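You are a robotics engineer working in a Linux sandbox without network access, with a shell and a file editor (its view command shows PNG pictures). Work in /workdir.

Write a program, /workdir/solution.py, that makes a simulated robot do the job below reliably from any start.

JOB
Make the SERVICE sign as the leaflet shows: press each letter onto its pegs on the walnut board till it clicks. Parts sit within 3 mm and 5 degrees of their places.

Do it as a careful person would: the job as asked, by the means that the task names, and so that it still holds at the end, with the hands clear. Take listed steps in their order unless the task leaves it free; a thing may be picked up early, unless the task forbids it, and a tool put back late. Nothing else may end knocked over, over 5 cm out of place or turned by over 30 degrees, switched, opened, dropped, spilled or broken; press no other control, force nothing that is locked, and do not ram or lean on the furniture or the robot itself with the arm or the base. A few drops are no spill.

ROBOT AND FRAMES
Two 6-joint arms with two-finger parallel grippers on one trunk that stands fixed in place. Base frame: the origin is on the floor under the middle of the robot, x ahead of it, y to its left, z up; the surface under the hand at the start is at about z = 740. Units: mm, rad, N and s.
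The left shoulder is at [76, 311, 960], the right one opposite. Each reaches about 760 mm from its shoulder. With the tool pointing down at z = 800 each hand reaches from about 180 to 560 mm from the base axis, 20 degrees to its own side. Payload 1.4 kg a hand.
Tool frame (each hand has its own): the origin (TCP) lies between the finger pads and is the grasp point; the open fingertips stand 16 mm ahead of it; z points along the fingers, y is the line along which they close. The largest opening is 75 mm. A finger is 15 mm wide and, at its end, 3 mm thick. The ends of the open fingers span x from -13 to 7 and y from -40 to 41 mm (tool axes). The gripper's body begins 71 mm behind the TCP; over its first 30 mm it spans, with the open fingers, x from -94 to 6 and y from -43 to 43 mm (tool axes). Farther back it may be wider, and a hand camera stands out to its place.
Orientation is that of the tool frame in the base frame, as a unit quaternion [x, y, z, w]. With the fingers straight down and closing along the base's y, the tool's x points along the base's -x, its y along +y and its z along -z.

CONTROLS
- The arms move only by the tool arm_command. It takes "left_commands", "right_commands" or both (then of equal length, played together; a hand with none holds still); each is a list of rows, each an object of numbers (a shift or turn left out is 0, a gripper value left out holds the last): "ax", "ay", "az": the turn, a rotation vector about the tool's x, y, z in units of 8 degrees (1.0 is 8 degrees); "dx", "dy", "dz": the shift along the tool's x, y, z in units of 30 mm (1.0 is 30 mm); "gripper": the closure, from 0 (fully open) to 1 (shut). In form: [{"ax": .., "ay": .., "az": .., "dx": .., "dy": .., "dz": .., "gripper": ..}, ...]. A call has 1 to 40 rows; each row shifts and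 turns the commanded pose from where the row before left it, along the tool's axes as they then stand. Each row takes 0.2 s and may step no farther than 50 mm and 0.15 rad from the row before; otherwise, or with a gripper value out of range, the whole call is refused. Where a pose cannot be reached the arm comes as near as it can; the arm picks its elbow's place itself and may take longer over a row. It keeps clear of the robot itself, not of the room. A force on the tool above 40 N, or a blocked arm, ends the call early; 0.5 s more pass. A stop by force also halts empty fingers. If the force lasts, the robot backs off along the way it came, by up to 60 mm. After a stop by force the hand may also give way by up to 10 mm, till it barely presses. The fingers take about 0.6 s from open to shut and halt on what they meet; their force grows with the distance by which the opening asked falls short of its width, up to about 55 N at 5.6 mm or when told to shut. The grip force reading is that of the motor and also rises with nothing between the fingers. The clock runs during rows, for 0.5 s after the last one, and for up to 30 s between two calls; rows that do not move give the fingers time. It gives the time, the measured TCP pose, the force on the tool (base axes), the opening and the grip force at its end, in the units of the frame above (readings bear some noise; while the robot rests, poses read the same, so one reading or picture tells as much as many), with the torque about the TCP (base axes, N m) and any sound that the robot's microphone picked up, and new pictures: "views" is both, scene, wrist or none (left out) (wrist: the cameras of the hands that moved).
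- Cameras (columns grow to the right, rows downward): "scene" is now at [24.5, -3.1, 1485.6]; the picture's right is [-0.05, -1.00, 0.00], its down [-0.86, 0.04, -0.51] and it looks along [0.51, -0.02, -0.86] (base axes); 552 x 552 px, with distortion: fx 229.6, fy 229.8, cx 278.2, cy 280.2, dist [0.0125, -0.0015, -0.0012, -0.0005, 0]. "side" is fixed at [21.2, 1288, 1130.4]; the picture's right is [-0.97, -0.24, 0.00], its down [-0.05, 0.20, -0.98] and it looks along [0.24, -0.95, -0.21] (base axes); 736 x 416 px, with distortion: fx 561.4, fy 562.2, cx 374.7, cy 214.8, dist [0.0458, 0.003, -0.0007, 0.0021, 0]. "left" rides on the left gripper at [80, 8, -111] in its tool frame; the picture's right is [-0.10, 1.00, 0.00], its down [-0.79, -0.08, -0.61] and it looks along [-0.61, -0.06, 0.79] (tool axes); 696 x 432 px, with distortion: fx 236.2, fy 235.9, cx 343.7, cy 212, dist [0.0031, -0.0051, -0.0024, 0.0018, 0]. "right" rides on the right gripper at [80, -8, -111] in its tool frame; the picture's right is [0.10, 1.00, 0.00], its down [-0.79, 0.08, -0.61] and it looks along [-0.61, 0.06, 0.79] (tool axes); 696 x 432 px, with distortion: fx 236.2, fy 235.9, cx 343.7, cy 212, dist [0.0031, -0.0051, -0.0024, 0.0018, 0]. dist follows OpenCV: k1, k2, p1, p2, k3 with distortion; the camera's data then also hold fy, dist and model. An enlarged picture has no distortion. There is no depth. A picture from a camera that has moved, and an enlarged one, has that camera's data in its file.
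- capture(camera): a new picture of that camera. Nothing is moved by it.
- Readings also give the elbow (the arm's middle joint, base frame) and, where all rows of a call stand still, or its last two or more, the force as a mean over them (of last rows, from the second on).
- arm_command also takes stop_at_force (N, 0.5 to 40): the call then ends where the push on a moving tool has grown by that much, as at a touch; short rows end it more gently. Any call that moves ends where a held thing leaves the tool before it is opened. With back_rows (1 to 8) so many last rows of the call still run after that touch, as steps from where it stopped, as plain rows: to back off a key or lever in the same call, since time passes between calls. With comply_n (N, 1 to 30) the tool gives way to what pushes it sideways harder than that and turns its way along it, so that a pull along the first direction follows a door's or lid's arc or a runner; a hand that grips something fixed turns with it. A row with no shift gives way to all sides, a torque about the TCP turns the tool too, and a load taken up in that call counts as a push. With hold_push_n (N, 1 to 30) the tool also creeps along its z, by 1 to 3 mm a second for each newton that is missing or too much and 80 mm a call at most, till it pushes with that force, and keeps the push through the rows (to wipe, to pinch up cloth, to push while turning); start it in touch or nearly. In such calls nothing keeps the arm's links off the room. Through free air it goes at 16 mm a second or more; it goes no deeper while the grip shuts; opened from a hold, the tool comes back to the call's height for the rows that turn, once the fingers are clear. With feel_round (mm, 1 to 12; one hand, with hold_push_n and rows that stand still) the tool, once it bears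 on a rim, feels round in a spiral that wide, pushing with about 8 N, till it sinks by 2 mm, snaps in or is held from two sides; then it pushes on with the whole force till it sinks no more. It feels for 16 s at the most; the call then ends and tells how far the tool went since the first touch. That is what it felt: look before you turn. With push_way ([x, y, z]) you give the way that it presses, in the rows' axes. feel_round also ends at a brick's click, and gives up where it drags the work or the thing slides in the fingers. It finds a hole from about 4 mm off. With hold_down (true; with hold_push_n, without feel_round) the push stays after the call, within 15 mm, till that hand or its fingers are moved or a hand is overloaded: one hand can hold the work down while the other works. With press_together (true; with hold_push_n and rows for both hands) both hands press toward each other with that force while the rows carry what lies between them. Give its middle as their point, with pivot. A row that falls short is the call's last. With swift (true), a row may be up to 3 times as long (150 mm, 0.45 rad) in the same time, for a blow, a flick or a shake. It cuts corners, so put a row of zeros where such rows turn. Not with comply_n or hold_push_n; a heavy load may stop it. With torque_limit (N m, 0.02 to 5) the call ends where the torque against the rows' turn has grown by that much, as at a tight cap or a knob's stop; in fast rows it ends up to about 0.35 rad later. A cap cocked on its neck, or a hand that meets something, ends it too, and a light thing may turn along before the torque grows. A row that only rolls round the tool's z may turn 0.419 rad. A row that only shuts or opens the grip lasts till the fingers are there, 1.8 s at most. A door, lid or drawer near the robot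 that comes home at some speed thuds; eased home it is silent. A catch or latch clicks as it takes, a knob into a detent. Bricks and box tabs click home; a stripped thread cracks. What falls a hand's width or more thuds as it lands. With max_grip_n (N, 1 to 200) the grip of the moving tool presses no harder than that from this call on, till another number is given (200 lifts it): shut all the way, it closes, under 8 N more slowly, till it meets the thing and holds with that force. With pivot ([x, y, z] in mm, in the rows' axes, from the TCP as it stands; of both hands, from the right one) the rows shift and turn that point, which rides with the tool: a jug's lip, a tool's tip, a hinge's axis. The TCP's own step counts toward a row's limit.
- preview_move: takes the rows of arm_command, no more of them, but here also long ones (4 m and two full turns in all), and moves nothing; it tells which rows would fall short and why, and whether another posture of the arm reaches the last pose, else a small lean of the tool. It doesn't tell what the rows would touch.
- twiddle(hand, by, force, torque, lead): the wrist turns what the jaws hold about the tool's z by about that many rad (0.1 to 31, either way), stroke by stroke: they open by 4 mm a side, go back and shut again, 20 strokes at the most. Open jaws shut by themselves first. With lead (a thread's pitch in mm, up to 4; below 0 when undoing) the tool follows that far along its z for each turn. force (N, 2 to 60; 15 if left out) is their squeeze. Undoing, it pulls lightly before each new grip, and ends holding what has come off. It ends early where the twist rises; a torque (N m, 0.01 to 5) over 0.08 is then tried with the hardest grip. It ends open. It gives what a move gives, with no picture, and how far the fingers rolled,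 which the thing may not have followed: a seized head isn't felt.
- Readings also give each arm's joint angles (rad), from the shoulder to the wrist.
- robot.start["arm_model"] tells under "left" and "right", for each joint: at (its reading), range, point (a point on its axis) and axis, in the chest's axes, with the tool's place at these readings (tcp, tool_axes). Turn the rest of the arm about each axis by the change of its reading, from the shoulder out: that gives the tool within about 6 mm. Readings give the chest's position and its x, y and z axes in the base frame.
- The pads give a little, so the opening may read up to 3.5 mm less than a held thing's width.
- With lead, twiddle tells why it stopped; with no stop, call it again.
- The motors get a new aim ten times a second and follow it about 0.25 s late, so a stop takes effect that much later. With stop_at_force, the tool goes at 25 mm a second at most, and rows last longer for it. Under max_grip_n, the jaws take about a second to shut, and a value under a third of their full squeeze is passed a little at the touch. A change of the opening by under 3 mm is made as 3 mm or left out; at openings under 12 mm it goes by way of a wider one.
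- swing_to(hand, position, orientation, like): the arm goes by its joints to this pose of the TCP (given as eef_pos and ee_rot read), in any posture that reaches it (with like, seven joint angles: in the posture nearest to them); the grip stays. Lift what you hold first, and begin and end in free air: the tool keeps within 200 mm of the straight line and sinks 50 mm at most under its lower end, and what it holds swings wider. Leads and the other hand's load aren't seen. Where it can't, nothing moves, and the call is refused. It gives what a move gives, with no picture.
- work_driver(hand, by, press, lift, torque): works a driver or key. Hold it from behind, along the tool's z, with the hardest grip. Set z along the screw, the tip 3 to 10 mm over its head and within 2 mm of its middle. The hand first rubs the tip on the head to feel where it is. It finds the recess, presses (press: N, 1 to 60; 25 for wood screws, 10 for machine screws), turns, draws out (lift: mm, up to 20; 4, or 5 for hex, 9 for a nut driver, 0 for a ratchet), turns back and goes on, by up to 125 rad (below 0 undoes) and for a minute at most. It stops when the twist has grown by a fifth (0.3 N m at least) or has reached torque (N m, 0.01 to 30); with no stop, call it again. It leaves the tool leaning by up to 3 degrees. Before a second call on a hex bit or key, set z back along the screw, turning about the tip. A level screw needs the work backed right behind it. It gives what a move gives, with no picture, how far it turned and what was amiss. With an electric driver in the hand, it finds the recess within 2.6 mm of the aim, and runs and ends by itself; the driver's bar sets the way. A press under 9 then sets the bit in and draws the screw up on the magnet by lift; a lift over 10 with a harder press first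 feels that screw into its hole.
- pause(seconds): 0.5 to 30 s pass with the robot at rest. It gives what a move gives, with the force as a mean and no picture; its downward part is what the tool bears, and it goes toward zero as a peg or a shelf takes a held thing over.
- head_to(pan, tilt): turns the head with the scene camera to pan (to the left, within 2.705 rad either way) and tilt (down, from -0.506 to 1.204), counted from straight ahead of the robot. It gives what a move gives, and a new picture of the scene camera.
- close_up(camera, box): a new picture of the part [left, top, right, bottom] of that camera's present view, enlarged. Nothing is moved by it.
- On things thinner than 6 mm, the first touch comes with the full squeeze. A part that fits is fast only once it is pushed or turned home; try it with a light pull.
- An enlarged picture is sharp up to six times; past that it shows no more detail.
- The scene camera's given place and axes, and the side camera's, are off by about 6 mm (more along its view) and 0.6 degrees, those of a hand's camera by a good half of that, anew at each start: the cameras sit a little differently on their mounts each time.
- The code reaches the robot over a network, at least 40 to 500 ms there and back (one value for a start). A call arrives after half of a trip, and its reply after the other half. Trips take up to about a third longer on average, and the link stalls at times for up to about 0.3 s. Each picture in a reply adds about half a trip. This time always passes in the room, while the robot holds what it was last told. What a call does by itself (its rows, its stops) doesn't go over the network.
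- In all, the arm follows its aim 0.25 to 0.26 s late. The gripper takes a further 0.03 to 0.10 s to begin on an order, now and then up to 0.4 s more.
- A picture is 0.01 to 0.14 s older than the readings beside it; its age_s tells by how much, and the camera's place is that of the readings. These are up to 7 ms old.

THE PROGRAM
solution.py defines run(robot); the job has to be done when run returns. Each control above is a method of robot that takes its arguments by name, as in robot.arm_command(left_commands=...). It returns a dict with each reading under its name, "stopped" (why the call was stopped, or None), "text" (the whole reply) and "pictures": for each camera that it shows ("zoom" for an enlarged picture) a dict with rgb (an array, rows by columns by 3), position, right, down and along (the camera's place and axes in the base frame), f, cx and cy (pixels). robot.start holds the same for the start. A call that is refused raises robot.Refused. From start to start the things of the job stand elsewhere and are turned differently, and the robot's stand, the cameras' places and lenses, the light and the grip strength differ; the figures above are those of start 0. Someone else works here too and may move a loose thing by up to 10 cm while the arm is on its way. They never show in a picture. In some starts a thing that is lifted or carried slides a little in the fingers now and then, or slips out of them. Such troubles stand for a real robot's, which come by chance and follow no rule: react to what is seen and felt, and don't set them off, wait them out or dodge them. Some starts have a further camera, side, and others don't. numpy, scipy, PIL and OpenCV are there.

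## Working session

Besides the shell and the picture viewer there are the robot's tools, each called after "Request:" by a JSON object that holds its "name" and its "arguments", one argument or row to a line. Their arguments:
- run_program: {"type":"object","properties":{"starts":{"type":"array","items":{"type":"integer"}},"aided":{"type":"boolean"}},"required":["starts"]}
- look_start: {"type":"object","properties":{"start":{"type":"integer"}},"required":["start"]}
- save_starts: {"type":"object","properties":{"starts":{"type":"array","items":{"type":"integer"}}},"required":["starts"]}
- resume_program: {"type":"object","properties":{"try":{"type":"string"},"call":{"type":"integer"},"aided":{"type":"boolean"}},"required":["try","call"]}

Start 0 reads:
t: 0.0
left_eef_pos: [257.2, 469.5, 964.2]
left_ee_rot: [-0.001, 1.0, 0.007, 0.001]
left_contact_force: [-0.3, -0.4, -0.5]
left_torque: [-0.01, 0.03, -0.01]
left_opening: 74.9
left_grasp_force: 0.0
left_joint angles: [-0.607, 0.08, 0.0, 1.805, 1.248, 1.581, -0.606]
left_elbow: [94.1, 323.0, 1222.9]
right_eef_pos: [312.3, -115.1, 964.5]
right_ee_rot: [-0.003, 1.0, 0.003, -0.001]
right_contact_force: [0.6, -0.3, -0.4]
right_torque: [-0.04, -0.01, 0.01]
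right_opening: 74.9
right_grasp_force: 0.0
right_joint angles: [0.555, 0.295, 0.0, 1.546, 1.297, 1.564, 0.552]
right_elbow: [142.0, -249.0, 1213.0]
chest position: [0.0, -0.1, 960.1]
chest axes: [[1.0, 0.0, 0.0], [0.0, 1.0, 0.0], [0.0, 0.0, 1.0]]
head pan, tilt: [-0.045, 1.031]
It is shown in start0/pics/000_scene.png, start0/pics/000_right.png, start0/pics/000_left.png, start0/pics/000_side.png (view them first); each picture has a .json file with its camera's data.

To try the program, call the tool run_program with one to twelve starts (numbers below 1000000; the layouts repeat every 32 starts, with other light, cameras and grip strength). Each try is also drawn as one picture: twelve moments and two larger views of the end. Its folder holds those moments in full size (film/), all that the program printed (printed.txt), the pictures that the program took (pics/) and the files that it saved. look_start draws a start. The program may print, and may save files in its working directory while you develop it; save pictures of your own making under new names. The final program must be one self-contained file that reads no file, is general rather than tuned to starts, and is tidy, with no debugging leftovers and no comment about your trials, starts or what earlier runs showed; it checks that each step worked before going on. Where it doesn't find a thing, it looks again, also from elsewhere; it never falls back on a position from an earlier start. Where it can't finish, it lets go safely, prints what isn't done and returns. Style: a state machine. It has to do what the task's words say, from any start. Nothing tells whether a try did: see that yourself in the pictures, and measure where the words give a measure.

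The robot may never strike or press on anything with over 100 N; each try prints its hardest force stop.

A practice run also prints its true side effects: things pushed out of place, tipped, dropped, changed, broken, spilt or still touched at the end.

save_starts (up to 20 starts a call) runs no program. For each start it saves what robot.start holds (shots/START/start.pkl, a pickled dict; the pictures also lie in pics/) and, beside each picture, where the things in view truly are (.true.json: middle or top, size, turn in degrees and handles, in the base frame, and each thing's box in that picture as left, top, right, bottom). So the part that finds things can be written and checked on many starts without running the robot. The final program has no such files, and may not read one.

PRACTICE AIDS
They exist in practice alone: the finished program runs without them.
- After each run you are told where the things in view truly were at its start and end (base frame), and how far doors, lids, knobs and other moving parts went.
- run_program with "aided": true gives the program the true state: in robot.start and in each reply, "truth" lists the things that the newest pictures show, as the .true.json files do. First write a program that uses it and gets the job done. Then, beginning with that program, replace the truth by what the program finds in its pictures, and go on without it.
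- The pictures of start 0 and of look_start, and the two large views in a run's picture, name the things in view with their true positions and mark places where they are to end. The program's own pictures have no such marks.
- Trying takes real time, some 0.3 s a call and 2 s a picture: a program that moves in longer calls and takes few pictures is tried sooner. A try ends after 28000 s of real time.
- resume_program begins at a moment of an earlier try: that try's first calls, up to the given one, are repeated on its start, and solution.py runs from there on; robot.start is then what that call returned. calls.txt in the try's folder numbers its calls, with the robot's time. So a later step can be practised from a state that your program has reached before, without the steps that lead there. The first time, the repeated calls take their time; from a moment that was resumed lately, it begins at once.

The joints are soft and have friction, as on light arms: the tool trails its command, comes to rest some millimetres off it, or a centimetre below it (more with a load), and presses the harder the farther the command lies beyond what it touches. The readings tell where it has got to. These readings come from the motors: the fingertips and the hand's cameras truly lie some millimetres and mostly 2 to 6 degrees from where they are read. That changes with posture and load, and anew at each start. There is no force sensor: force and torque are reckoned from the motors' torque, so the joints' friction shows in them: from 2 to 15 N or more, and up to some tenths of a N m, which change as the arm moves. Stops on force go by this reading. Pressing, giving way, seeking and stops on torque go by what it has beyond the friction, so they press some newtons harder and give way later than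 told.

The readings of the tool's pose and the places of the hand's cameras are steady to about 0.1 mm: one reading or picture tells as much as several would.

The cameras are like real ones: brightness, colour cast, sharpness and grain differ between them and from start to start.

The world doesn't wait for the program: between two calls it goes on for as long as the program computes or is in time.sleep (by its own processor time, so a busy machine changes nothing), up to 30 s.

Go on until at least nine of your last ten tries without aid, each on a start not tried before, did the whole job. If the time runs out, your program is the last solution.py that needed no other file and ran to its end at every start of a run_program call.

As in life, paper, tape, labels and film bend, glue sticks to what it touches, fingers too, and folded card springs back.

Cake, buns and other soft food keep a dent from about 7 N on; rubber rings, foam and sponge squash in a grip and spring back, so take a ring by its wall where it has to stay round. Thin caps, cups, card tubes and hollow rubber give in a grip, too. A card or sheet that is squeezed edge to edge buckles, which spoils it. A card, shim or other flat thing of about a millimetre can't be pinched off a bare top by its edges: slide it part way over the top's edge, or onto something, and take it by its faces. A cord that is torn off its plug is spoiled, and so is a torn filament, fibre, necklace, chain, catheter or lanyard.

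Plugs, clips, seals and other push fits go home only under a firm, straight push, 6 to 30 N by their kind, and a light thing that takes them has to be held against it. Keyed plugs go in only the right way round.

```bash
cd /workdir; ls -laR . | head -50; nproc; free -g; python3 -c "import cv2, numpy, scipy; print(cv2.__version__, numpy.__version__, scipy.__version__)"; python3 --version
```

```text
.:
total 16
drwxr-xr-x  4 agent agent 4096 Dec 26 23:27 .
drwxr-xr-x 22 root  root  4096 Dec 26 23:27 ..
drwxr-xr-x  2 agent agent 4096 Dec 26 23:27 pics
drwxr-xr-x  3 agent agent 4096 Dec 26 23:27 start0

./pics:
total 8
drwxr-xr-x 2 agent agent 4096 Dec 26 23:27 .
drwxr-xr-x 4 agent agent 4096 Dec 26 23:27 ..

./start0:
total 12
drwxr-xr-x 3 agent agent 4096 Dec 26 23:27 .
drwxr-xr-x 4 agent agent 4096 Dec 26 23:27 ..
drwxr-xr-x 2 agent agent 4096 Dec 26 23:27 pics

./start0/pics:
total 1520
drwxr-xr-x 2 agent agent   4096 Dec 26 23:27 .
drwxr-xr-x 3 agent agent   4096 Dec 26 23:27 ..
-rw-r--r-- 1 agent agent    275 Jan  1  1970 000_left.json
-rw-r--r-- 1 agent agent 394107 Jan  1  1970 000_left.png
-rw-r--r-- 1 agent agent    275 Jan  1  1970 000_right.json
-rw-r--r-- 1 agent agent 334402 Jan  1  1970 000_right.png
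-rw-r--r-- 1 agent agent    272 Jan  1  1970 000_scene.json
-rw-r--r-- 1 agent agent 418136 Jan  1  1970 000_scene.png
-rw-r--r-- 1 agent agent    271 Jan  1  1970 000_side.json
-rw-r--r-- 1 agent agent 374891 Jan  1  1970 000_side.png
2
               total        used        free      shared  buff/cache   available
Mem:               3           0           3           0           0           3
Swap:              0           0           0
4.12.0 2.3.5 1.16.1
Python 3.13.15
```

View /workdir/start0/pics/000_scene.png

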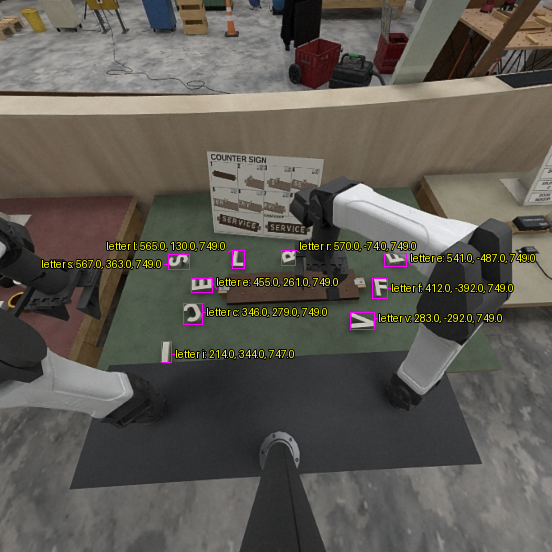

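View /workdir/start0/pics/000_right.png

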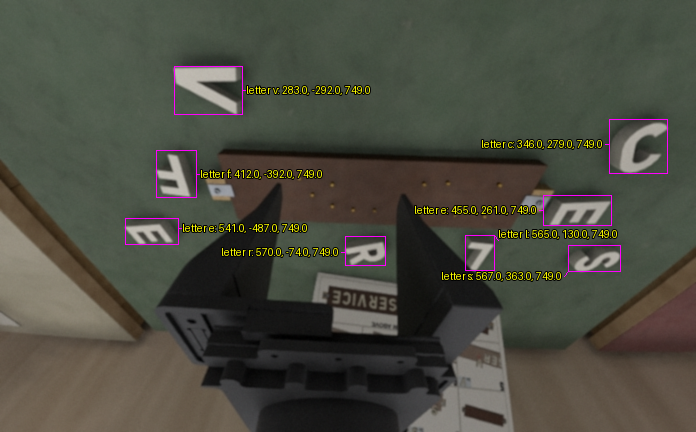

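View /workdir/start0/pics/000_left.png

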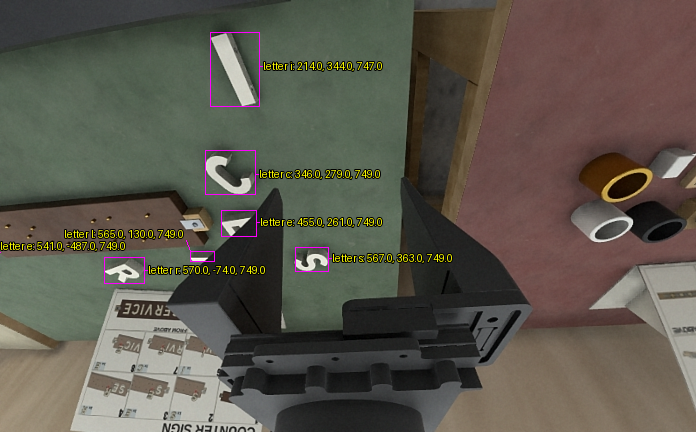

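View /workdir/start0/pics/000_side.png

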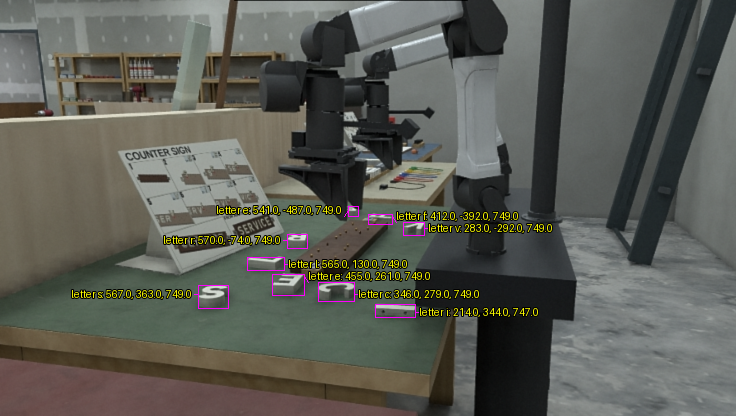

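Request:
{"name": "save_starts", "arguments": {
  "starts": [0,1,2,3,4,5,6,7,8,9,10,11,12,13,14,15]
}}

```text
shots/0: start.pkl, pics/000_scene.true.json, pics/000_right.true.json, pics/000_left.true.json, pics/000_side.true.json
shots/1: start.pkl, pics/000_scene.true.json, pics/000_right.true.json, pics/000_left.true.json, pics/000_side.true.json
shots/2: start.pkl, pics/000_scene.true.json, pics/000_right.true.json, pics/000_left.true.json, pics/000_side.true.json
shots/3: start.pkl, pics/000_scene.true.json, pics/000_right.true.json, pics/000_left.true.json, pics/000_side.true.json
shots/4: start.pkl, pics/000_scene.true.json, pics/000_right.true.json, pics/000_left.true.json, pics/000_side.true.json
shots/5: start.pkl, pics/000_scene.true.json, pics/000_right.true.json, pics/000_left.true.json, pics/000_side.true.json
shots/6: start.pkl, pics/000_scene.true.json, pics/000_right.true.json, pics/000_left.true.json, pics/000_side.true.json
shots/7: start.pkl, pics/000_scene.true.json, pics/000_right.true.json, pics/000_left.true.json, pics/000_side.true.json
shots/8: start.pkl, pics/000_scene.true.json, pics/000_right.true.json, pics/000_left.true.json, pics/000_side.true.json
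shots/9: start.pkl, pics/000_scene.true.json, pics/000_right.true.json, pics/000_left.true.json, pics/000_side.true.json
shots/10: start.pkl, pics/000_scene.true.json, pics/000_right.true.json, pics/000_left.true.json, pics/000_side.true.json
shots/11: start.pkl, pics/000_scene.true.json, pics/000_right.true.json, pics/000_left.true.json, pics/000_side.true.json
shots/12: start.pkl, pics/000_scene.true.json, pics/000_right.true.json, pics/000_left.true.json, pics/000_side.true.json
shots/13: start.pkl, pics/000_scene.true.json, pics/000_right.true.json, pics/000_left.true.json, pics/000_side.true.json
shots/14: start.pkl, pics/000_scene.true.json, pics/000_right.true.json, pics/000_left.true.json, pics/000_side.true.json
shots/15: start.pkl, pics/000_scene.true.json, pics/000_right.true.json, pics/000_left.true.json, pics/000_side.true.json
```

```bash
cd /workdir; cat start0/pics/*.json; ls -R shots | head -40
```

```text
{"position": [176.3, 476.0, 1074.2], "right": [0.0967, 0.9953, 0.0139], "down": [0.7863, -0.0849, 0.612], "along": [0.6102, -0.0484, -0.7907], "f": 236.2, "cx": 343.7, "cy": 212.0, "fy": 235.9, "dist": [0.0031, -0.0051, -0.0024, 0.0018, 0], "model": "radial", "age_s": 0.113}{"position": [232.4, -123.7, 1075.2], "right": [-0.1004, 0.9949, 0.0068], "down": [0.7874, 0.0752, 0.6118], "along": [0.6082, 0.0668, -0.791], "f": 236.2, "cx": 343.7, "cy": 212.0, "fy": 235.9, "dist": [0.0031, -0.0051, -0.0024, 0.0018, 0], "model": "radial", "age_s": 0.139}{"position": [24.5, -3.1, 1485.6], "right": [-0.0451, -0.999, 0.0], "down": [-0.8575, 0.0387, -0.513], "along": [0.5125, -0.0231, -0.8584], "f": 229.6, "cx": 278.2, "cy": 280.2, "fy": 229.8, "dist": [0.0125, -0.0015, -0.0012, -0.0005, 0], "model": "radial", "age_s": 0.12}{"position": [21.2, 1288.0, 1130.4], "right":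 [-0.9699, -0.2435, 0.0], "down": [-0.0514, 0.2048, -0.9775], "along": [0.238, -0.948, -0.2111], "f": 561.4, "cx": 374.7, "cy": 214.8, "fy": 562.2, "dist": [0.0458, 0.003, -0.0007, 0.0021, 0], "model": "radial", "age_s": 0.12}shots:
0
1
10
11
12
13
14
15
2
3
4
5
6
7
8
9

shots/0:
pics
start.pkl

shots/0/pics:
000_left.json
000_left.png
000_left.true.json
000_right.json
000_right.png
000_right.true.json
000_scene.json
000_scene.png
000_scene.true.json
000_side.json
000_side.png
000_side.true.json

shots/1:
pics
start.pkl
```

Request:
{"name": "save_starts", "arguments": {
  "starts": [16,17,18,19,20,21,22,23,24,25,26,27,28,29,30,31]
}}

```text
shots/16: start.pkl, pics/000_scene.true.json, pics/000_right.true.json, pics/000_left.true.json, pics/000_side.true.json
shots/17: start.pkl, pics/000_scene.true.json, pics/000_right.true.json, pics/000_left.true.json, pics/000_side.true.json
shots/18: start.pkl, pics/000_scene.true.json, pics/000_right.true.json, pics/000_left.true.json, pics/000_side.true.json
shots/19: start.pkl, pics/000_scene.true.json, pics/000_right.true.json, pics/000_left.true.json, pics/000_side.true.json
shots/20: start.pkl, pics/000_scene.true.json, pics/000_right.true.json, pics/000_left.true.json, pics/000_side.true.json
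shots/21: start.pkl, pics/000_scene.true.json, pics/000_right.true.json, pics/000_left.true.json, pics/000_side.true.json
shots/22: start.pkl, pics/000_scene.true.json, pics/000_right.true.json, pics/000_left.true.json, pics/000_side.true.json
shots/23: start.pkl, pics/000_scene.true.json, pics/000_right.true.json, pics/000_left.true.json, pics/000_side.true.json
shots/24: start.pkl, pics/000_scene.true.json, pics/000_right.true.json, pics/000_left.true.json, pics/000_side.true.json
shots/25: start.pkl, pics/000_scene.true.json, pics/000_right.true.json, pics/000_left.true.json, pics/000_side.true.json
shots/26: start.pkl, pics/000_scene.true.json, pics/000_right.true.json, pics/000_left.true.json, pics/000_side.true.json
shots/27: start.pkl, pics/000_scene.true.json, pics/000_right.true.json, pics/000_left.true.json, pics/000_side.true.json
shots/28: start.pkl, pics/000_scene.true.json, pics/000_right.true.json, pics/000_left.true.json, pics/000_side.true.json
shots/29: start.pkl, pics/000_scene.true.json, pics/000_right.true.json, pics/000_left.true.json, pics/000_side.true.json
shots/30: start.pkl, pics/000_scene.true.json, pics/000_right.true.json, pics/000_left.true.json, pics/000_side.true.json
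shots/31: start.pkl, pics/000_scene.true.json, pics/000_right.true.json, pics/000_left.true.json, pics/000_side.true.json
```

```bash
cd /workdir; cat shots/0/pics/000_scene.true.json; echo; python3 -c "
import pickle
s=pickle.load(open('shots/0/start.pkl','rb'))
for k,v in s.items():
    if k=='pictures':
        for c,p in v.items(): print(c,{a:(b if a!='rgb' else b.shape) for a,b in p.items()})
    else: print(k,':',v)
"
```

```text
{"time_s": 0.0, "things": [{"name": "letter s", "centre": [567.0, 363.0, 749.0], "size": [48.0, 72.0, 19.0], "yaw": -164.0, "tilt": 0, "foot_top_z": [740.0, 759.0], "box": [168, 254, 189, 269]}, {"name": "letter e", "centre": [455.0, 261.0, 749.0], "size": [44.0, 72.0, 19.0], "yaw": 5.0, "tilt": 0, "foot_top_z": [740.0, 759.0], "box": [191, 278, 212, 292]}, {"name": "letter r", "centre": [570.0, -74.0, 749.0], "size": [49.0, 72.0, 19.0], "yaw": 17.0, "tilt": 0, "foot_top_z": [740.0, 759.0], "box": [281, 250, 295, 265]}, {"name": "letter v", "centre": [283.0, -292.0, 749.0], "size": [54.0, 72.0, 19.0], "yaw": -13.0, "tilt": 0, "foot_top_z": [740.0, 759.0], "box": [350, 312, 374, 329]}, {"name": "letter i", "centre": [214.0, 344.0, 747.0], "size": [14.0, 72.0, 19.0], "yaw": -93.0, "tilt": 90, "foot_top_z": [740.0, 754.0], "box": [161, 341, 171, 362]}, {"name": "letter c", "centre": [346.0, 279.0, 749.0], "size": [48.0, 72.0, 19.0], "yaw": 119.0, "tilt": 0, "foot_top_z": [740.0, 759.0], "box": [183, 303, 202, 324]}, {"name": "letter e", "centre": [541.0, -487.0, 749.0], "size": [44.0, 72.0, 19.0], "yaw": 8.0, "tilt": 0, "foot_top_z": [740.0, 759.0], "box": [384, 253, 406, 266]}, {"name": "letter f", "centre": [412.0, -392.0, 749.0], "size": [44.0, 72.0, 19.0], "yaw": -96.0, "tilt": 0, "foot_top_z": [740.0, 759.0], "box": [372, 278, 387, 298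]}, {"name": "letter l", "centre": [565.0, 130.0, 749.0], "size": [42.0, 72.0, 19.0], "yaw": -95.0, "tilt": 0, "foot_top_z": [740.0, 759.0], "box": [232, 250, 244, 268]}]}
stopped : None
text : t: 0.0
left_eef_pos: [257.2, 469.5, 964.2]
left_ee_rot: [-0.001, 1.0, 0.007, 0.001]
left_contact_force: [-0.3, -0.4, -0.5]
left_torque: [-0.01, 0.03, -0.01]
left_opening: 74.9
left_grasp_force: 0.0
left_joint angles: [-0.607, 0.08, 0.0, 1.805, 1.248, 1.581, -0.606]
left_elbow: [94.1, 323.0, 1222.9]
right_eef_pos: [312.3, -115.1, 964.5]
right_ee_rot: [-0.003, 1.0, 0.003, -0.001]
right_contact_force: [0.6, -0.3, -0.4]
right_torque: [-0.04, -0.01, 0.01]
right_opening: 74.9
right_grasp_force: 0.0
right_joint angles: [0.555, 0.295, 0.0, 1.546, 1.297, 1.564, 0.552]
right_elbow: [142.0, -249.0, 1213.0]
chest position: [0.0, -0.1, 960.1]
chest axes: [[1.0, 0.0, 0.0], [0.0, 1.0, 0.0], [0.0, 0.0, 1.0]]
head pan, tilt: [-0.045, 1.031]
t : 0.0
left_eef_pos : [257.2, 469.5, 964.2]
left_ee_rot : [-0.001, 1.0, 0.007, 0.001]
left_contact_force : [-0.3, -0.4, -0.5]
left_torque : [-0.01, 0.03, -0.01]
left_opening : 74.9
left_grasp_force : 0.0
left_joint angles : [-0.607, 0.08, 0.0, 1.805, 1.248, 1.581, -0.606]
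left_elbow : [94.1, 323.0, 1222.9]
right_eef_pos : [312.3, -115.1, 964.5]
right_ee_rot : [-0.003, 1.0, 0.003, -0.001]
right_contact_force : [0.6, -0.3, -0.4]
right_torque : [-0.04, -0.01, 0.01]
right_opening : 74.9
right_grasp_force : 0.0
right_joint angles : [0.555, 0.295, 0.0, 1.546, 1.297, 1.564, 0.552]
right_elbow : [142.0, -249.0, 1213.0]
chest position : [0.0, -0.1, 960.1]
chest axes : [[1.0, 0.0, 0.0], [0.0, 1.0, 0.0], [0.0, 0.0, 1.0]]
head pan, tilt : [-0.045, 1.031]
scene {'position': array([  24.5,   -3.1, 1485.6]), 'right': array([-0.0451, -0.999 ,  0.    ]), 'down': array([-0.8575,  0.0387, -0.513 ]), 'along': array([ 0.5125, -0.0231, -0.8584]), 'f': 229.6, 'cx': 278.2, 'cy': 280.2, 'fy': 229.8, 'dist': array([ 0.0125, -0.0015, -0.0012, -0.0005,  0.    ]), 'model': 'radial', 'age_s': 0.12, 'rgb': (552, 552, 3)}
right {'position': array([ 232.4, -123.7, 1075.2]), 'right': array([-0.1004,  0.9949,  0.0068]), 'down': array([0.7874, 0.0752, 0.6118]), 'along': array([ 0.6082,  0.0668, -0.791 ]), 'f': 236.2, 'cx': 343.7, 'cy': 212.0, 'fy': 235.9, 'dist': array([ 0.0031, -0.0051, -0.0024,  0.0018,  0.    ]), 'model': 'radial', 'age_s': 0.139, 'rgb': (432, 696, 3)}
left {'position': array([ 176.3,  476. , 1074.2]), 'right': array([0.0967, 0.9953, 0.0139]), 'down': array([ 0.7863, -0.0849,  0.612 ]), 'along': array([ 0.6102, -0.0484, -0.7907]), 'f': 236.2, 'cx': 343.7, 'cy': 212.0, 'fy': 235.9, 'dist': array([ 0.0031, -0.0051, -0.0024,  0.0018,  0.    ]), 'model': 'radial', 'age_s': 0.113, 'rgb': (432, 696, 3)}
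side {'position': array([  21.2, 1288. , 1130.4]), 'right': array([-0.9699, -0.2435,  0.    ]), 'down': array([-0.0514,  0.2048, -0.9775]), 'along': array([ 0.238 , -0.948 , -0.2111]), 'f': 561.4, 'cx': 374.7, 'cy': 214.8, 'fy': 562.2, 'dist': array([ 0.0458,  0.003 , -0.0007,  0.0021,  0.    ]), 'model': 'radial', 'age_s': 0.12, 'rgb': (416, 736, 3)}
arm_model : {'left': {'at': [-0.60703, 0.08029, 0.0, 1.80554, 1.24721, 1.58144, -0.60493], 'range': [[-2.58309, 3.01942], [-1.53589, 2.05949], [0.0, 0.0], [0.03491, 3.05433], [-1.53589, 1.53589], [0.03491, 3.10669], [-2.05949, 2.05949]], 'point': [[60.0, 300.0, -40.9], [76.4, 311.4, 0.0], [76.4, 311.4, 0.0], [93.8, 323.5, 263.1], [300.4, 466.9, 244.3], [333.4, 489.9, 170.6], [301.0, 467.8, 135.0]], 'axis': [[0.0, 0.0, -1.0], [-0.5704, 0.8214, 0.0], [0.0, 0.0, 0.0], [-0.5704, 0.8214, 0.0], [-0.5704, 0.8214, 0.0], [0.8213, 0.5704, 0.0086], [-0.0011, -0.0136, 0.9999]], 'slides': [False, False, False, False, False, False, False], 'tcp': [257.1, 469.5, 4.0], 'tool_axes': [[-1.0, -0.0022, -0.0011], [-0.0022, 0.9999, 0.0136], [0.0011, 0.0136, -0.9999]]}, 'right': {'at': [0.55536, 0.29548, 0.0, 1.54689, 1.29695, 1.56434, 0.551], 'range': [[-2.58309, 3.01942], [-1.53589, 2.05949], [0.0, 0.0], [0.03491, 3.05433], [-1.53589, 1.53589], [0.03491, 3.10669], [-2.05949, 2.05949]], 'point': [[60.0, -300.0, -40.9], [77.0, -289.4, 0.0], [77.0, -289.4, 0.0], [142.3, -248.9, 252.6], [356.5, -116.0, 244.6], [390.2, -95.1, 170.7], [356.6, -115.7, 135.3]], 'axis': [[0.0, 0.0, 1.0], [-0.5273, 0.8497, 0.0], [0.0, 0.0, 0.0], [-0.5273, 0.8497, 0.0], [-0.5273, 0.8497, 0.0], [-0.8497, -0.5273, -0.0023], [-0.0014, 0.0067, -1.0]], 'slides': [False, False, False, False, False, False, False], 'tcp': [312.4, -115.0, 4.4], 'tool_axes': [[-1.0, -0.0044, 0.0014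], [-0.0044, 1.0, 0.0067], [-0.0014, 0.0067, -1.0]]}}
```

```bash
cd /workdir; python3 -c "
import json,pickle
for i in range(32):
    t={}
    for c in ['scene','left','right','side']:
        try:
            d=json.load(open(f'shots/{i}/pics/000_{c}.true.json'))
        except Exception as e: continue
        for x in d['things']:
            t[(x['name'],tuple(x['centre']))]=x
    s=pickle.load(open(f'shots/{i}/start.pkl','rb'))
    print(i,s['left_eef_pos'],s['right_eef_pos'],s['chest position'],s['head pan, tilt'],'side' in s, s['scene']['f'], s['left']['f'], s['scene']['rgb'].shape)
    print('   ',' | '.join(f\"{k[0].replace('letter ','')} {int(k[1][0])},{int(k[1][1])},{int(k[1][2])} y{int(x['yaw'])} t{x['tilt']}\" for k,x in t.items()))
"
```

```text
Traceback (most recent call last):
  File "<string>", line 12, in <module>
    print(i,s['left_eef_pos'],s['right_eef_pos'],s['chest position'],s['head pan, tilt'],'side' in s, s['scene']['f'], s['left']['f'], s['scene']['rgb'].shape)
                                                                                                      ~^^^^^^^^^
KeyError: 'scene'
```

```bash
cd /workdir; mkdir -p view; python3 -c "
import cv2,numpy as np
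for b in range(4):
    ims=[]
    for i in range(b*8,b*8+8):
        im=cv2.imread(f'shots/{i}/pics/000_scene.png')[130:400,100:460]
        im=cv2.resize(im,None,fx=1.4,fy=1.4,interpolation=cv2.INTER_CUBIC)
        cv2.putText(im,str(i),(5,20),0,0.7,(0,255,255),2)
        ims.append(im)
    cv2.imwrite(f'view/sc{b}.png',np.vstack([np.hstack(ims[k*2:k*2+2]) for k in range(4)]))
"
```

```text
(no output)
```

Request:
{"name": "look_start", "arguments": {
  "start": 1
}}

```text
t: 0.0
left_eef_pos: [315.1, 347.7, 960.1]
left_ee_rot: [-0.001, 1.0, 0.005, -0.003]
left_contact_force: [0.6, 0.2, 0.2]
left_torque: [0.04, 0.03, -0.02]
left_opening: 74.9
left_grasp_force: 0.2
left_joint angles: [-0.152, 0.126, 0.0, 1.773, 1.248, 1.583, -0.15]
left_elbow: [111.9, 308.0, 1222.1]
right_eef_pos: [248.3, -352.2, 983.6]
right_ee_rot: [-0.004, 1.0, 0.002, 0.0]
right_contact_force: [0.4, 0.5, -0.2]
right_torque: [0.01, -0.02, 0.03]
right_opening: 74.9
right_grasp_force: 0.1
right_joint angles: [-0.222, -0.131, 0.0, 1.932, 1.34, 1.567, -0.23]
right_elbow: [46.0, -296.9, 1221.8]
chest position: [-0.1, -0.1, 960.0]
chest axes: [[1.0, 0.0004, 0.0], [-0.0004, 1.0, 0.0], [0.0, 0.0, 1.0]]
head pan, tilt: [-0.201, 0.963]
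pictures: runs/003_start1/pics/000_scene.png, runs/003_start1/pics/000_right.png, runs/003_start1/pics/000_left.png, runs/003_start1/pics/000_side.png
```

```bash
cd /workdir; python3 -c "
import json,pickle
for i in range(32):
    t={}
    for c in ['scene','left','right','side']:
        try:
            d=json.load(open(f'shots/{i}/pics/000_{c}.true.json'))
        except Exception as e: continue
        for x in d['things']:
            t[(x['name'],tuple(x['centre']))]=x
    s=pickle.load(open(f'shots/{i}/start.pkl','rb'))
    P=s['pictures']
    print(i,s['left_eef_pos'],s['right_eef_pos'],s['chest position'],s['head pan, tilt'],'side' in P, P['scene']['f'], P['left']['f'], P['scene']['rgb'].shape)
    print('   ',' | '.join(f\"{k[0].replace('letter ','')} {int(k[1][0])},{int(k[1][1])},{int(k[1][2])} y{int(x['yaw'])} t{x['tilt']}\" for k,x in t.items()))
"
```

```text
0 [257.2, 469.5, 964.2] [312.3, -115.1, 964.5] [0.0, -0.1, 960.1] [-0.045, 1.031] True 229.6 236.2 (552, 552, 3)
    s 567,363,749 y-164 t0 | e 455,261,749 y5 t0 | r 570,-74,749 y17 t0 | v 283,-292,749 y-13 t0 | i 214,344,747 y-93 t90 | c 346,279,749 y119 t0 | e 541,-487,749 y8 t0 | f 412,-392,749 y-96 t0 | l 565,130,749 y-95 t0
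1 [315.1, 347.7, 960.1] [248.3, -352.2, 983.6] [-0.1, -0.1, 960.0] [-0.201, 0.963] True 285.4 236.2 (552, 552, 3)
    s 589,-81,749 y102 t0 | e 352,163,749 y-84 t0 | r 409,-602,749 y-110 t0 | v 579,-279,749 y-111 t0 | i 289,-118,747 y108 t90 | c 518,339,749 y-101 t0 | e 318,-209,749 y100 t0 | f 412,-492,749 y-96 t0 | l 565,30,749 y-95 t0
2 [280.1, 438.0, 958.8] [242.5, -490.1, 1016.6] [-0.1, -0.0, 959.9] [-0.009, 1.136] True 259.4 236.2 (552, 552, 3)
    s 252,208,749 y173 t0 | e 317,104,749 y100 t0 | r 563,-269,749 y-59 t0 | v 681,-401,749 y46 t0 | i 705,225,747 y105 t90 | c 518,453,749 y71 t0 | e 395,-430,749 y40 t0 | f 412,-342,749 y-96 t0 | l 565,180,749 y-95 t0
3 [309.2, 122.5, 964.4] [260.2, -462.1, 962.1] [-0.1, 0.0, 960.1] [0.079, 1.045] True 252.2 236.2 (552, 552, 3)
    s 401,382,749 y34 t0 | e 547,359,749 y-88 t0 | r 577,-278,749 y-80 t0 | v 602,-437,749 y-3 t0 | i 576,58,747 y41 t90 | c 312,106,749 y30 t0 | e 612,-196,749 y98 t0 | f 462,-292,749 y-96 t0 | l 615,230,749 y-95 t0
4 [318.9, 100.1, 964.4] [300.4, -144.0, 1015.8] [-0.1, 0.1, 959.9] [-0.206, 1.021] True 227.6 236.2 (552, 552, 3)
    s 671,-66,749 y-16 t0 | e 318,-85,749 y175 t0 | r 652,-174,749 y-29 t0 | v 287,-505,749 y-55 t0 | i 619,379,747 y-125 t90 | c 495,301,749 y-111 t0 | e 357,-337,749 y144 t0 | l 615,80,749 y-95 t0 | f 462,-442,749 y-96 t0
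5 [312.4, 114.8, 964.5] [262.7, -465.0, 999.8] [-0.0, 0.1, 959.9] [-0.183, 1.079] True 204.9 236.2 (552, 552, 3)
    s 327,294,749 y171 t0 | e 334,142,749 y2 t0 | r 650,-101,749 y118 t0 | v 358,-544,749 y-67 t0 | i 549,197,747 y73 t90 | c 558,310,749 y-25 t0 | e 606,-277,749 y-162 t0 | f 462,-442,749 y-96 t0 | l 615,80,749 y-95 t0
6 [271.3, 448.4, 1020.3] [304.0, -136.9, 989.5] [-0.2, -0.1, 960.1] [-0.04, 1.094] True 236.8 236.2 (552, 552, 3)
    s 569,280,749 y44 t0 | e 542,62,749 y27 t0 | r 582,-209,749 y-100 t0 | v 254,-7,749 y-18 t0 | i 289,248,747 y150 t90 | c 542,405,749 y41 t0 | e 454,-452,749 y-27 t0 | f 412,-342,749 y-96 t0
7 [252.4, 476.0, 1017.8] [271.1, -448.3, 986.1] [0.1, 0.2, 959.9] [0.038, 1.066] True 281.8 236.2 (552, 552, 3)
    s 386,380,749 y152 t0 | e 583,134,749 y102 t0 | r 561,-198,749 y27 t0 | v 307,-464,749 y-77 t0 | i 647,291,747 y-86 t90 | c 302,495,749 y92 t0 | e 644,-331,749 y-3 t0 | f 412,-292,749 y-96 t0
8 [302.7, 388.4, 962.7] [197.8, -520.4, 964.7] [0.1, -0.2, 960.0] [-0.22, 1.157] True 252.8 236.2 (552, 552, 3)
    s 553,176,749 y26 t0 | e 256,104,749 y68 t0 | r 607,-335,749 y-155 t0 | v 316,-527,749 y-177 t0 | i 284,-29,747 y149 t90 | c 374,317,749 y157 t0 | e 535,-531,749 y-102 t0 | f 412,-442,749 y-96 t0 | l 565,80,749 y-95 t0
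9 [272.5, 447.5, 963.1] [305.5, -133.3, 964.4] [-0.0, -0.0, 959.9] [0.061, 0.993] True 269.8 236.2 (552, 552, 3)
    s 308,207,749 y-164 t0 | e 490,352,749 y-168 t0 | r 280,-234,749 y-103 t0 | v 517,-503,749 y-99 t0 | i 432,254,747 y-15 t90 | c 334,430,749 y82 t0 | e 577,-309,749 y-158 t0 | f 412,-392,749 y-96 t0 | l 565,130,749 y-95 t0
10 [301.0, 147.1, 1016.2] [302.7, -141.1, 1016.3] [0.1, 0.1, 960.1] [0.079, 1.021] True 207.9 236.2 (552, 552, 3)
    s 601,-7,749 y25 t0 | e 530,450,749 y168 t0 | r 322,-115,749 y-39 t0 | v 616,-274,749 y-173 t0 | i 310,194,747 y-64 t90 | c 443,354,749 y-111 t0 | e 597,-121,749 y-28 t0 | f 412,-292,749 y-96 t0 | l 565,230,749 y-95 t0
11 [258.2, 79.9, 1021.8] [252.1, -476.2, 1010.4] [0.0, -0.1, 959.9] [-0.119, 0.97] True 267.7 236.2 (552, 552, 3)
    s 495,241,749 y-132 t0 | e 594,-91,749 y-167 t0 | r 584,-258,749 y47 t0 | v 374,-534,749 y49 t0 | i 383,390,747 y-63 t90 | c 302,70,749 y-7 t0 | e 666,-416,749 y108 t0 | f 412,-442,749 y-96 t0 | l 565,80,749 y-95 t0
12 [311.6, 120.7, 995.7] [248.8, -477.7, 1020.4] [-0.1, 0.0, 960.0] [0.213, 1.084] True 276.6 236.2 (552, 552, 3)
    s 530,183,749 y107 t0 | e 328,191,749 y20 t0 | r 559,-100,749 y-96 t0 | v 555,-595,749 y-90 t0 | i 341,30,747 y0 t90 | c 230,207,749 y100 t0 | e 557,-191,749 y98 t0 | f 412,-442,749 y-96 t0 | l 565,80,749 y-95 t0
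13 [297.9, 399.9, 961.4] [210.5, -517.5, 992.2] [-0.1, 0.1, 960.0] [-0.157, 0.941] True 235.9 236.2 (552, 552, 3)
    s 258,10,749 y79 t0 | e 545,186,749 y-150 t0 | r 574,-288,749 y-69 t0 | v 595,-413,749 y-7 t0 | i 490,293,747 y-60 t90 | c 352,225,749 y-9 t0 | e 636,-587,749 y136 t0 | f 412,-442,749 y-96 t0
14 [257.0, 463.6, 1023.5] [264.1, -458.9, 964.5] [0.1, -0.0, 960.0] [-0.087, 0.937] True 236.3 236.2 (552, 552, 3)
    s 387,418,749 y163 t0 | e 392,293,749 y-59 t0 | r 287,-451,749 y-69 t0 | v 498,-570,749 y175 t0 | i 477,402,747 y-96 t90 | c 367,-3,749 y-175 t0 | e 336,-261,749 y114 t0 | f 462,-392,749 y-96 t0
15 [288.1, 417.9, 961.3] [326.3, -221.8, 964.5] [0.1, 0.0, 959.9] [-0.211, 1.038] True 226.5 236.2 (552, 552, 3)
    s 615,171,749 y91 t0 | e 365,207,749 y-19 t0 | r 260,-290,749 y3 t0 | v 385,-572,749 y-62 t0 | i 600,-79,747 y115 t90 | c 449,316,749 y52 t0 | e 585,-188,749 y37 t0 | f 412,-442,749 y-96 t0 | l 565,80,749 y-95 t0
16 [247.1, 481.3, 993.0] [275.9, -443.1, 1001.9] [0.0, -0.0, 960.0] [-0.119, 1.063] True 214.9 236.2 (552, 552, 3)
    s 529,339,749 y-62 t0 | e 299,346,749 y66 t0 | r 639,-370,749 y-155 t0 | v 406,-437,749 y-44 t0 | i 650,413,747 y31 t90 | c 274,135,749 y64 t0 | e 566,-150,749 y112 t0 | f 412,-292,749 y-96 t0
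17 [299.4, 148.4, 1024.7] [269.9, -452.2, 962.3] [-0.1, -0.1, 960.0] [0.178, 1.117] True 219.1 236.2 (552, 552, 3)
    s 482,249,749 y142 t0 | e 551,-3,749 y170 t0 | r 553,-240,749 y118 t0 | v 453,-590,749 y172 t0 | i 380,338,747 y128 t90 | c 243,155,749 y-45 t0 | e 597,-147,749 y175 t0 | f 412,-392,749 y-96 t0 | l 565,130,749 y-95 t0
18 [280.2, 434.5, 963.0] [302.0, -142.0, 964.6] [-0.1, -0.0, 959.9] [-0.068, 0.981] True 215.7 236.2 (552, 552, 3)
    s 556,353,749 y168 t0 | e 468,320,749 y169 t0 | r 252,-253,749 y-70 t0 | v 547,-343,749 y-30 t0 | i 250,118,747 y-96 t90 | c 349,390,749 y66 t0 | e 317,-434,749 y-155 t0 | f 412,-342,749 y-96 t0 | l 565,180,749 y-95 t0
19 [286.5, 171.6, 1002.3] [277.1, -442.2, 962.9] [0.1, -0.1, 960.1] [0.133, 1.182] True 224.5 236.2 (552, 552, 3)
    s 564,418,749 y-58 t0 | e 407,490,749 y121 t0 | r 571,-177,749 y-88 t0 | v 288,-308,749 y-87 t0 | i 591,326,747 y179 t90 | c 398,388,749 y3 t0 | e 577,-319,749 y169 t0 | f 412,-292,749 y-96 t0 | l 565,230,749 y-95 t0
20 [308.1, 131.6, 964.4] [245.2, -481.6, 1023.9] [-0.0, 0.1, 960.0] [-0.094, 0.991] True 215.8 236.2 (552, 552, 3)
    s 512,339,749 y-106 t0 | e 573,-66,749 y-6 t0 | r 551,-203,749 y33 t0 | v 411,-548,749 y-136 t0 | i 550,181,747 y-121 t90 | c 314,378,749 y-101 t0 | e 508,-447,749 y90 t0 | l 565,80,749 y-95 t0 | f 412,-442,749 y-96 t0
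21 [238.9, 487.3, 985.8] [282.5, -434.1, 1004.9] [-0.1, -0.1, 959.9] [0.126, 1.201] True 205.3 236.2 (552, 552, 3)
    s 488,542,749 y-31 t0 | e 700,412,749 y25 t0 | r 393,-407,749 y-74 t0 | v 561,-407,749 y-107 t0 | i 346,424,747 y13 t90 | c 533,446,749 y-79 t0 | e 558,-291,749 y-133 t0 | f 462,-292,749 y-96 t0
22 [267.4, 460.4, 963.9] [259.0, -465.3, 964.5] [-0.1, -0.0, 960.0] [-0.133, 1.014] True 222.3 236.2 (552, 552, 3)
    s 505,281,749 y-49 t0 | e 275,132,749 y20 t0 | r 578,-158,749 y32 t0 | v 354,-543,749 y-37 t0 | i 332,252,747 y176 t90 | c 365,438,749 y-1 t0 | e 547,-356,749 y173 t0 | f 412,-392,749 y-96 t0
23 [314.5, 240.1, 1006.7] [282.0, -428.7, 960.7] [-0.0, 0.0, 960.0] [0.094, 1.044] True 261.2 236.2 (552, 552, 3)
    s 277,358,749 y-1 t0 | e 503,313,749 y170 t0 | r 661,-61,749 y114 t0 | v 309,-231,749 y71 t0 | i 451,479,747 y132 t90 | c 635,262,749 y80 t0 | e 548,-379,749 y3 t0 | f 462,-342,749 y-96 t0 | l 615,180,749 y-95 t0
24 [272.7, 447.5, 1016.5] [330.6, -214.1, 988.3] [-0.0, 0.1, 959.9] [0.058, 1.056] True 248.1 236.2 (552, 552, 3)
    s 472,411,749 y-153 t0 | e 320,236,749 y-65 t0 | r 460,-430,749 y-56 t0 | v 314,38,749 y-7 t0 | i 310,116,747 y66 t90 | c 432,563,749 y90 t0 | e 576,-340,749 y57 t0 | f 462,-242,749 y-96 t0
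25 [275.0, 445.4, 962.5] [340.5, -197.7, 964.2] [-0.0, 0.2, 960.0] [-0.049, 1.194] True 228.6 236.2 (552, 552, 3)
    s 545,457,749 y76 t0 | e 297,240,749 y30 t0 | r 294,-460,749 y-171 t0 | v 584,-529,749 y78 t0 | i 532,238,747 y38 t90 | c 276,86,749 y14 t0 | e 287,-343,749 y-24 t0 | f 412,-392,749 y-96 t0 | leaflet 752,-156,873 y-95 t0
26 [328.0, 214.2, 990.3] [280.6, -433.0, 961.9] [-0.2, 0.2, 960.0] [0.056, 1.011] True 251.1 236.2 (552, 552, 3)
    s 464,428,749 y147 t0 | e 210,184,749 y-158 t0 | r 588,-76,749 y-103 t0 | v 226,1,749 y-116 t0 | i 500,325,747 y127 t90 | c 295,436,749 y35 t0 | e 313,-395,749 y99 t0 | f 412,-292,749 y-96 t0 | l 565,230,749 y-95 t0
27 [271.9, 451.5, 984.5] [253.7, -478.7, 963.8] [0.1, 0.2, 959.8] [-0.206, 0.925] True 238.8 236.2 (552, 552, 3)
    s 506,264,749 y1 t0 | e 572,473,749 y-55 t0 | r 337,-234,749 y-177 t0 | v 346,-528,749 y-143 t0 | i 504,358,747 y-162 t90 | c 383,123,749 y77 t0 | e 753,-476,749 y-53 t0 | f 512,-392,749 y-96 t0
28 [309.3, 124.5, 964.4] [256.5, -471.6, 963.6] [0.0, -0.0, 959.9] [-0.024, 0.99] True 239.9 236.2 (552, 552, 3)
    s 519,431,749 y178 t0 | e 628,58,749 y-87 t0 | r 630,-132,749 y-162 t0 | v 447,-519,749 y12 t0 | i 619,-25,747 y171 t90 | c 430,320,749 y-93 t0 | e 577,-367,749 y158 t0 | f 462,-342,749 y-96 t0 | l 615,180,749 y-95 t0
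29 [288.9, 422.0, 996.9] [227.3, -499.0, 963.7] [0.0, -0.1, 960.0] [-0.199, 0.956] True 233.3 236.2 (552, 552, 3)
    s 555,310,749 y-137 t0 | e 714,153,749 y37 t0 | r 371,-358,749 y21 t0 | v 609,-410,749 y-163 t0 | i 544,222,747 y-91 t90 | c 385,191,749 y16 t0 | e 600,-547,749 y-146 t0 | f 462,-442,749 y-96 t0
30 [281.0, 433.7, 998.6] [239.4, -486.8, 1007.0] [0.1, 0.0, 960.1] [0.007, 1.045] True 267.6 236.2 (552, 552, 3)
    s 317,78,749 y167 t0 | e 590,265,749 y-148 t0 | r 645,-336,749 y-73 t0 | v 587,-456,749 y-167 t0 | i 570,365,747 y-18 t90 | c 439,374,749 y-29 t0 | e 490,-425,749 y91 t0 | f 462,-342,749 y-96 t0
31 [284.4, 430.6, 962.3] [292.5, -160.7, 994.9] [0.1, -0.0, 960.0] [-0.147, 1.155] True 282.9 236.2 (552, 552, 3)
    s 538,247,749 y174 t0 | e 397,292,749 y5 t0 | r 287,-134,749 y120 t0 | v 403,-537,749 y-11 t0 | i 602,-107,747 y-60 t90 | c 641,255,749 y-158 t0 | e 601,-316,749 y-107 t0 | f 462,-392,749 y-96 t0
```

View /workdir/view/sc0.png

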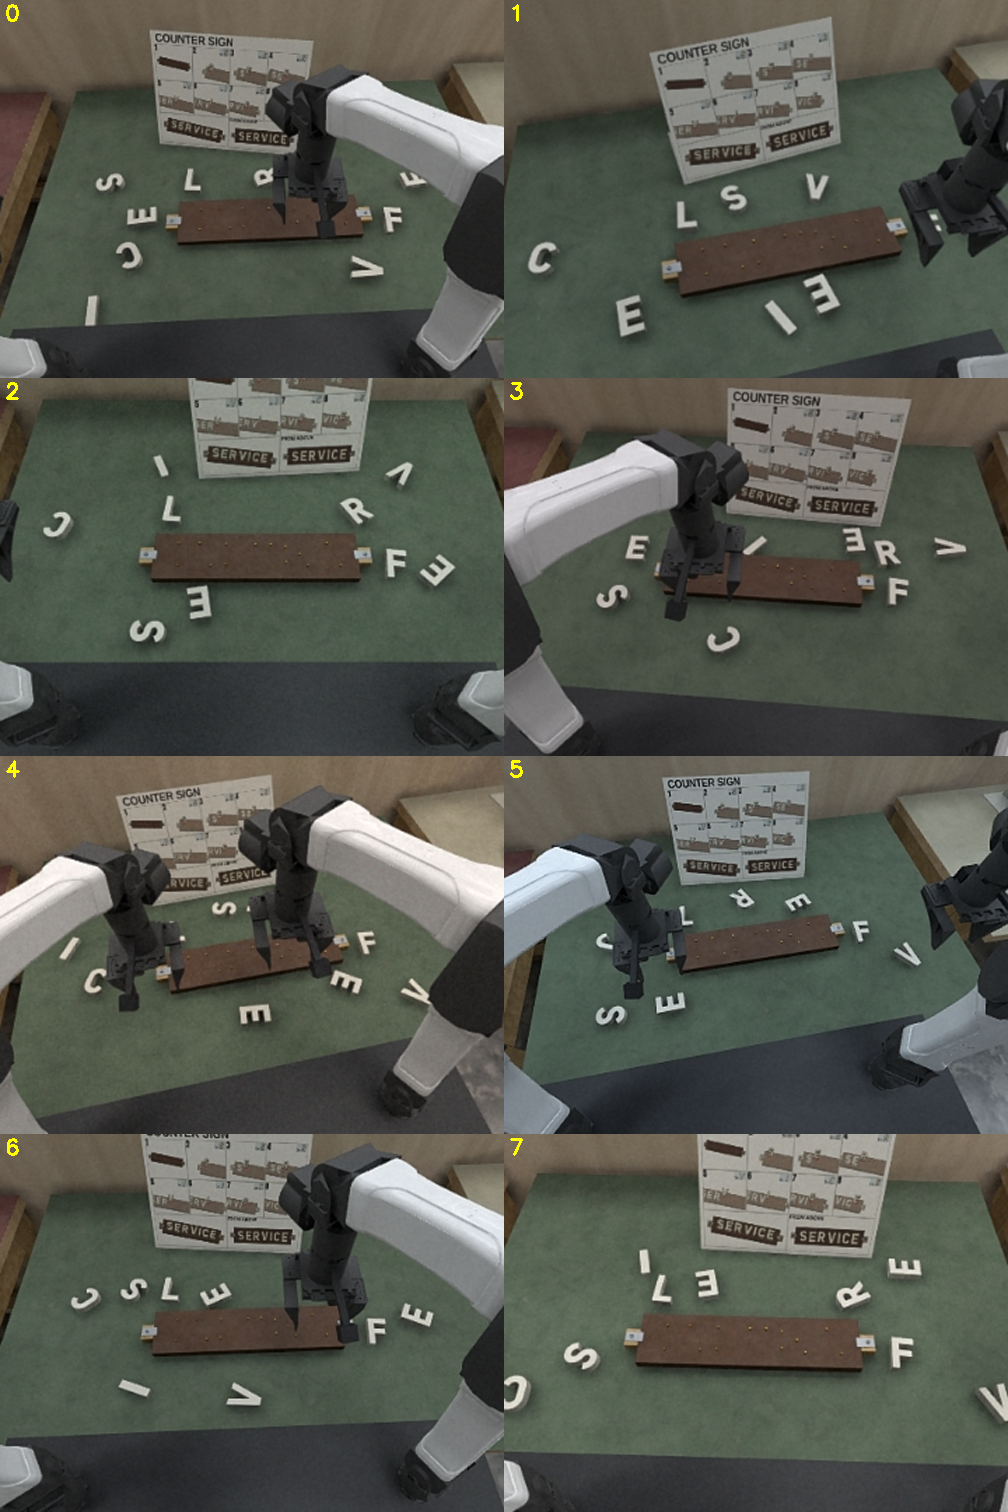

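View /workdir/runs/003_start1/pics/000_scene.png

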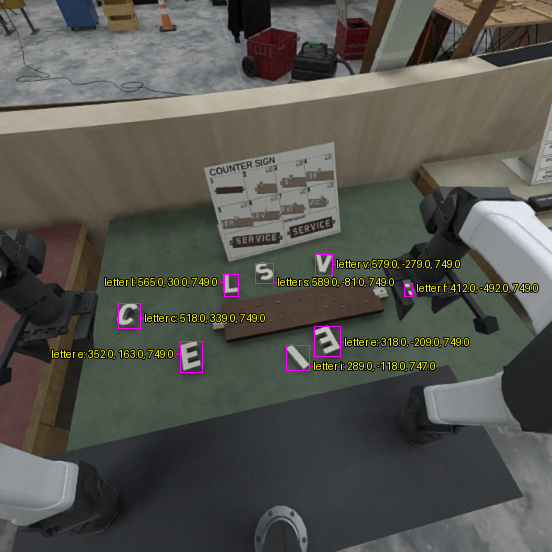

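```bash
cd /workdir; cat > solution.py <<'EOF'
import numpy as np, pickle
def run(robot):
    s=robot.start
    print([k for k in s], [m for m in dir(robot) if not m.startswith('_')])
    if 'truth' in s: print(s['truth'])
    r=robot.close_up(camera='scene', box=[190,60,370,220])
    print(r['text'])
    r=robot.close_up(camera='scene', box=[200,80,290,160])
    r=robot.close_up(camera='scene', box=[280,80,370,160])
    r=robot.close_up(camera='scene', box=[200,140,290,220])
    r=robot.close_up(camera='scene', box=[280,140,370,220])
    r=robot.close_up(camera='scene', box=[190,220,380,310])
    print({k:v for k,v in r['pictures']['zoom'].items() if k!='rgb'}, r['pictures']['zoom']['rgb'].shape)
EOF
```

```text
(no output)
```

Request:
{"name": "run_program", "arguments": {
  "starts": [2],
  "aided": true
}}

```text
start 2: the program ran to its end; ended at 1 s after 6 calls; force stops 0; side effects: none; picture: runs/004_start2/film.png
truly, at the start (base frame, mm): letter s middle [252.0, 208.0, 749.0], turned 173.0 degrees; letter e middle [317.0, 104.0, 749.0], turned 100.0 degrees; letter r middle [563.0, -269.0, 749.0], turned -59.0 degrees; letter v middle [681.0, -401.0, 749.0], turned 46.0 degrees; letter i middle [705.0, 225.0, 747.0], turned 105.0 degrees; letter c middle [518.0, 453.0, 749.0], turned 71.0 degrees; letter e middle [395.0, -430.0, 749.0], turned 40.0 degrees; letter f middle [412.0, -342.0, 749.0], turned -96.0 degrees; letter l middle [565.0, 180.0, 749.0], turned -95.0 degrees
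truly, at the end (base frame, mm): letter s middle [252.0, 208.0, 749.0], turned 173.0 degrees; letter e middle [317.0, 104.0, 749.0], turned 100.0 degrees; letter r middle [563.0, -269.0, 749.0], turned -59.0 degrees; letter v middle [681.0, -401.0, 749.0], turned 46.0 degrees; letter i middle [705.0, 225.0, 747.0], turned 105.0 degrees; letter c middle [518.0, 453.0, 749.0], turned 71.0 degrees; letter e middle [395.0, -430.0, 749.0], turned 40.0 degrees; letter f middle [412.0, -342.0, 749.0], turned -96.0 degrees; letter l middle [565.0, 180.0, 749.0], turned -95.0 degrees
['stopped', 'text', 't', 'left_eef_pos', 'left_ee_rot', 'left_contact_force', 'left_torque', 'left_opening', 'left_grasp_force', 'left_joint angles', 'left_elbow', 'right_eef_pos', 'right_ee_rot', 'right_contact_force', 'right_torque', 'right_opening', 'right_grasp_force', 'right_joint angles', 'right_elbow', 'chest position', 'chest axes', 'head pan, tilt', 'truth', 'pictures', 'arm_model'] ['Refused', 'start']
[{'name': 'letter s', 'centre': [252.0, 208.0, 749.0], 'size': [48.0, 72.0, 19.0], 'yaw': 173.0, 'tilt': 0, 'foot_top_z': [740.0, 759.0]}, {'name': 'letter e', 'centre': [317.0, 104.0, 749.0], 'size': [44.0, 72.0, 19.0], 'yaw': 100.0, 'tilt': 0, 'foot_top_z': [740.0, 759.0]}, {'name': 'letter r', 'centre': [563.0, -269.0, 749.0], 'size': [49.0, 72.0, 19.0], 'yaw': -59.0, 'tilt': 0, 'foot_top_z': [740.0, 759.0]}, {'name': 'letter v', 'centre': [681.0, -401.0, 749.0], 'size': [54.0, 72.0, 19.0], 'yaw': 46.0, 'tilt': 0, 'foot_top_z': [740.0, 759.0]}, {'name': 'letter i', 'centre': [705.0, 225.0, 747.0], 'size': [14.0, 72.0, 19.0], 'yaw': 105.0, 'tilt': 90, 'foot_top_z': [740.0, 754.0]}, {'name': 'letter c', 'centre': [518.0, 453.0, 749.0], 'size': [48.0, 72.0, 19.0], 'yaw': 71.0, 'tilt': 0, 'foot_top_z':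 [740.0, 759.0]}, {'name': 'letter e', 'centre': [395.0, -430.0, 749.0], 'size': [44.0, 72.0, 19.0], 'yaw': 40.0, 'tilt': 0, 'foot_top_z': [740.0, 759.0]}, {'name': 'letter f', 'centre': [412.0, -342.0, 749.0], 'size': [44.0, 72.0, 19.0], 'yaw': -96.0, 'tilt': 0, 'foot_top_z': [740.0, 759.0]}, {'name': 'letter l', 'centre': [565.0, 180.0, 749.0], 'size': [42.0, 72.0, 19.0], 'yaw': -95.0, 'tilt': 0, 'foot_top_z': [740.0, 759.0]}]
3.07 times; it has an f, cx and cy of its own
{'position': array([ 1.7000e+01, -6.0000e-01,  1.4785e+03]), 'right': array([-0.0094, -1.    ,  0.    ]), 'down': array([-0.9072,  0.0085, -0.4206]), 'along': array([ 0.4206, -0.0039, -0.9072]), 'f': 754.7, 'cx': 256.2, 'cy': 319.9, 'age_s': 0.027} (552, 552, 3)
```

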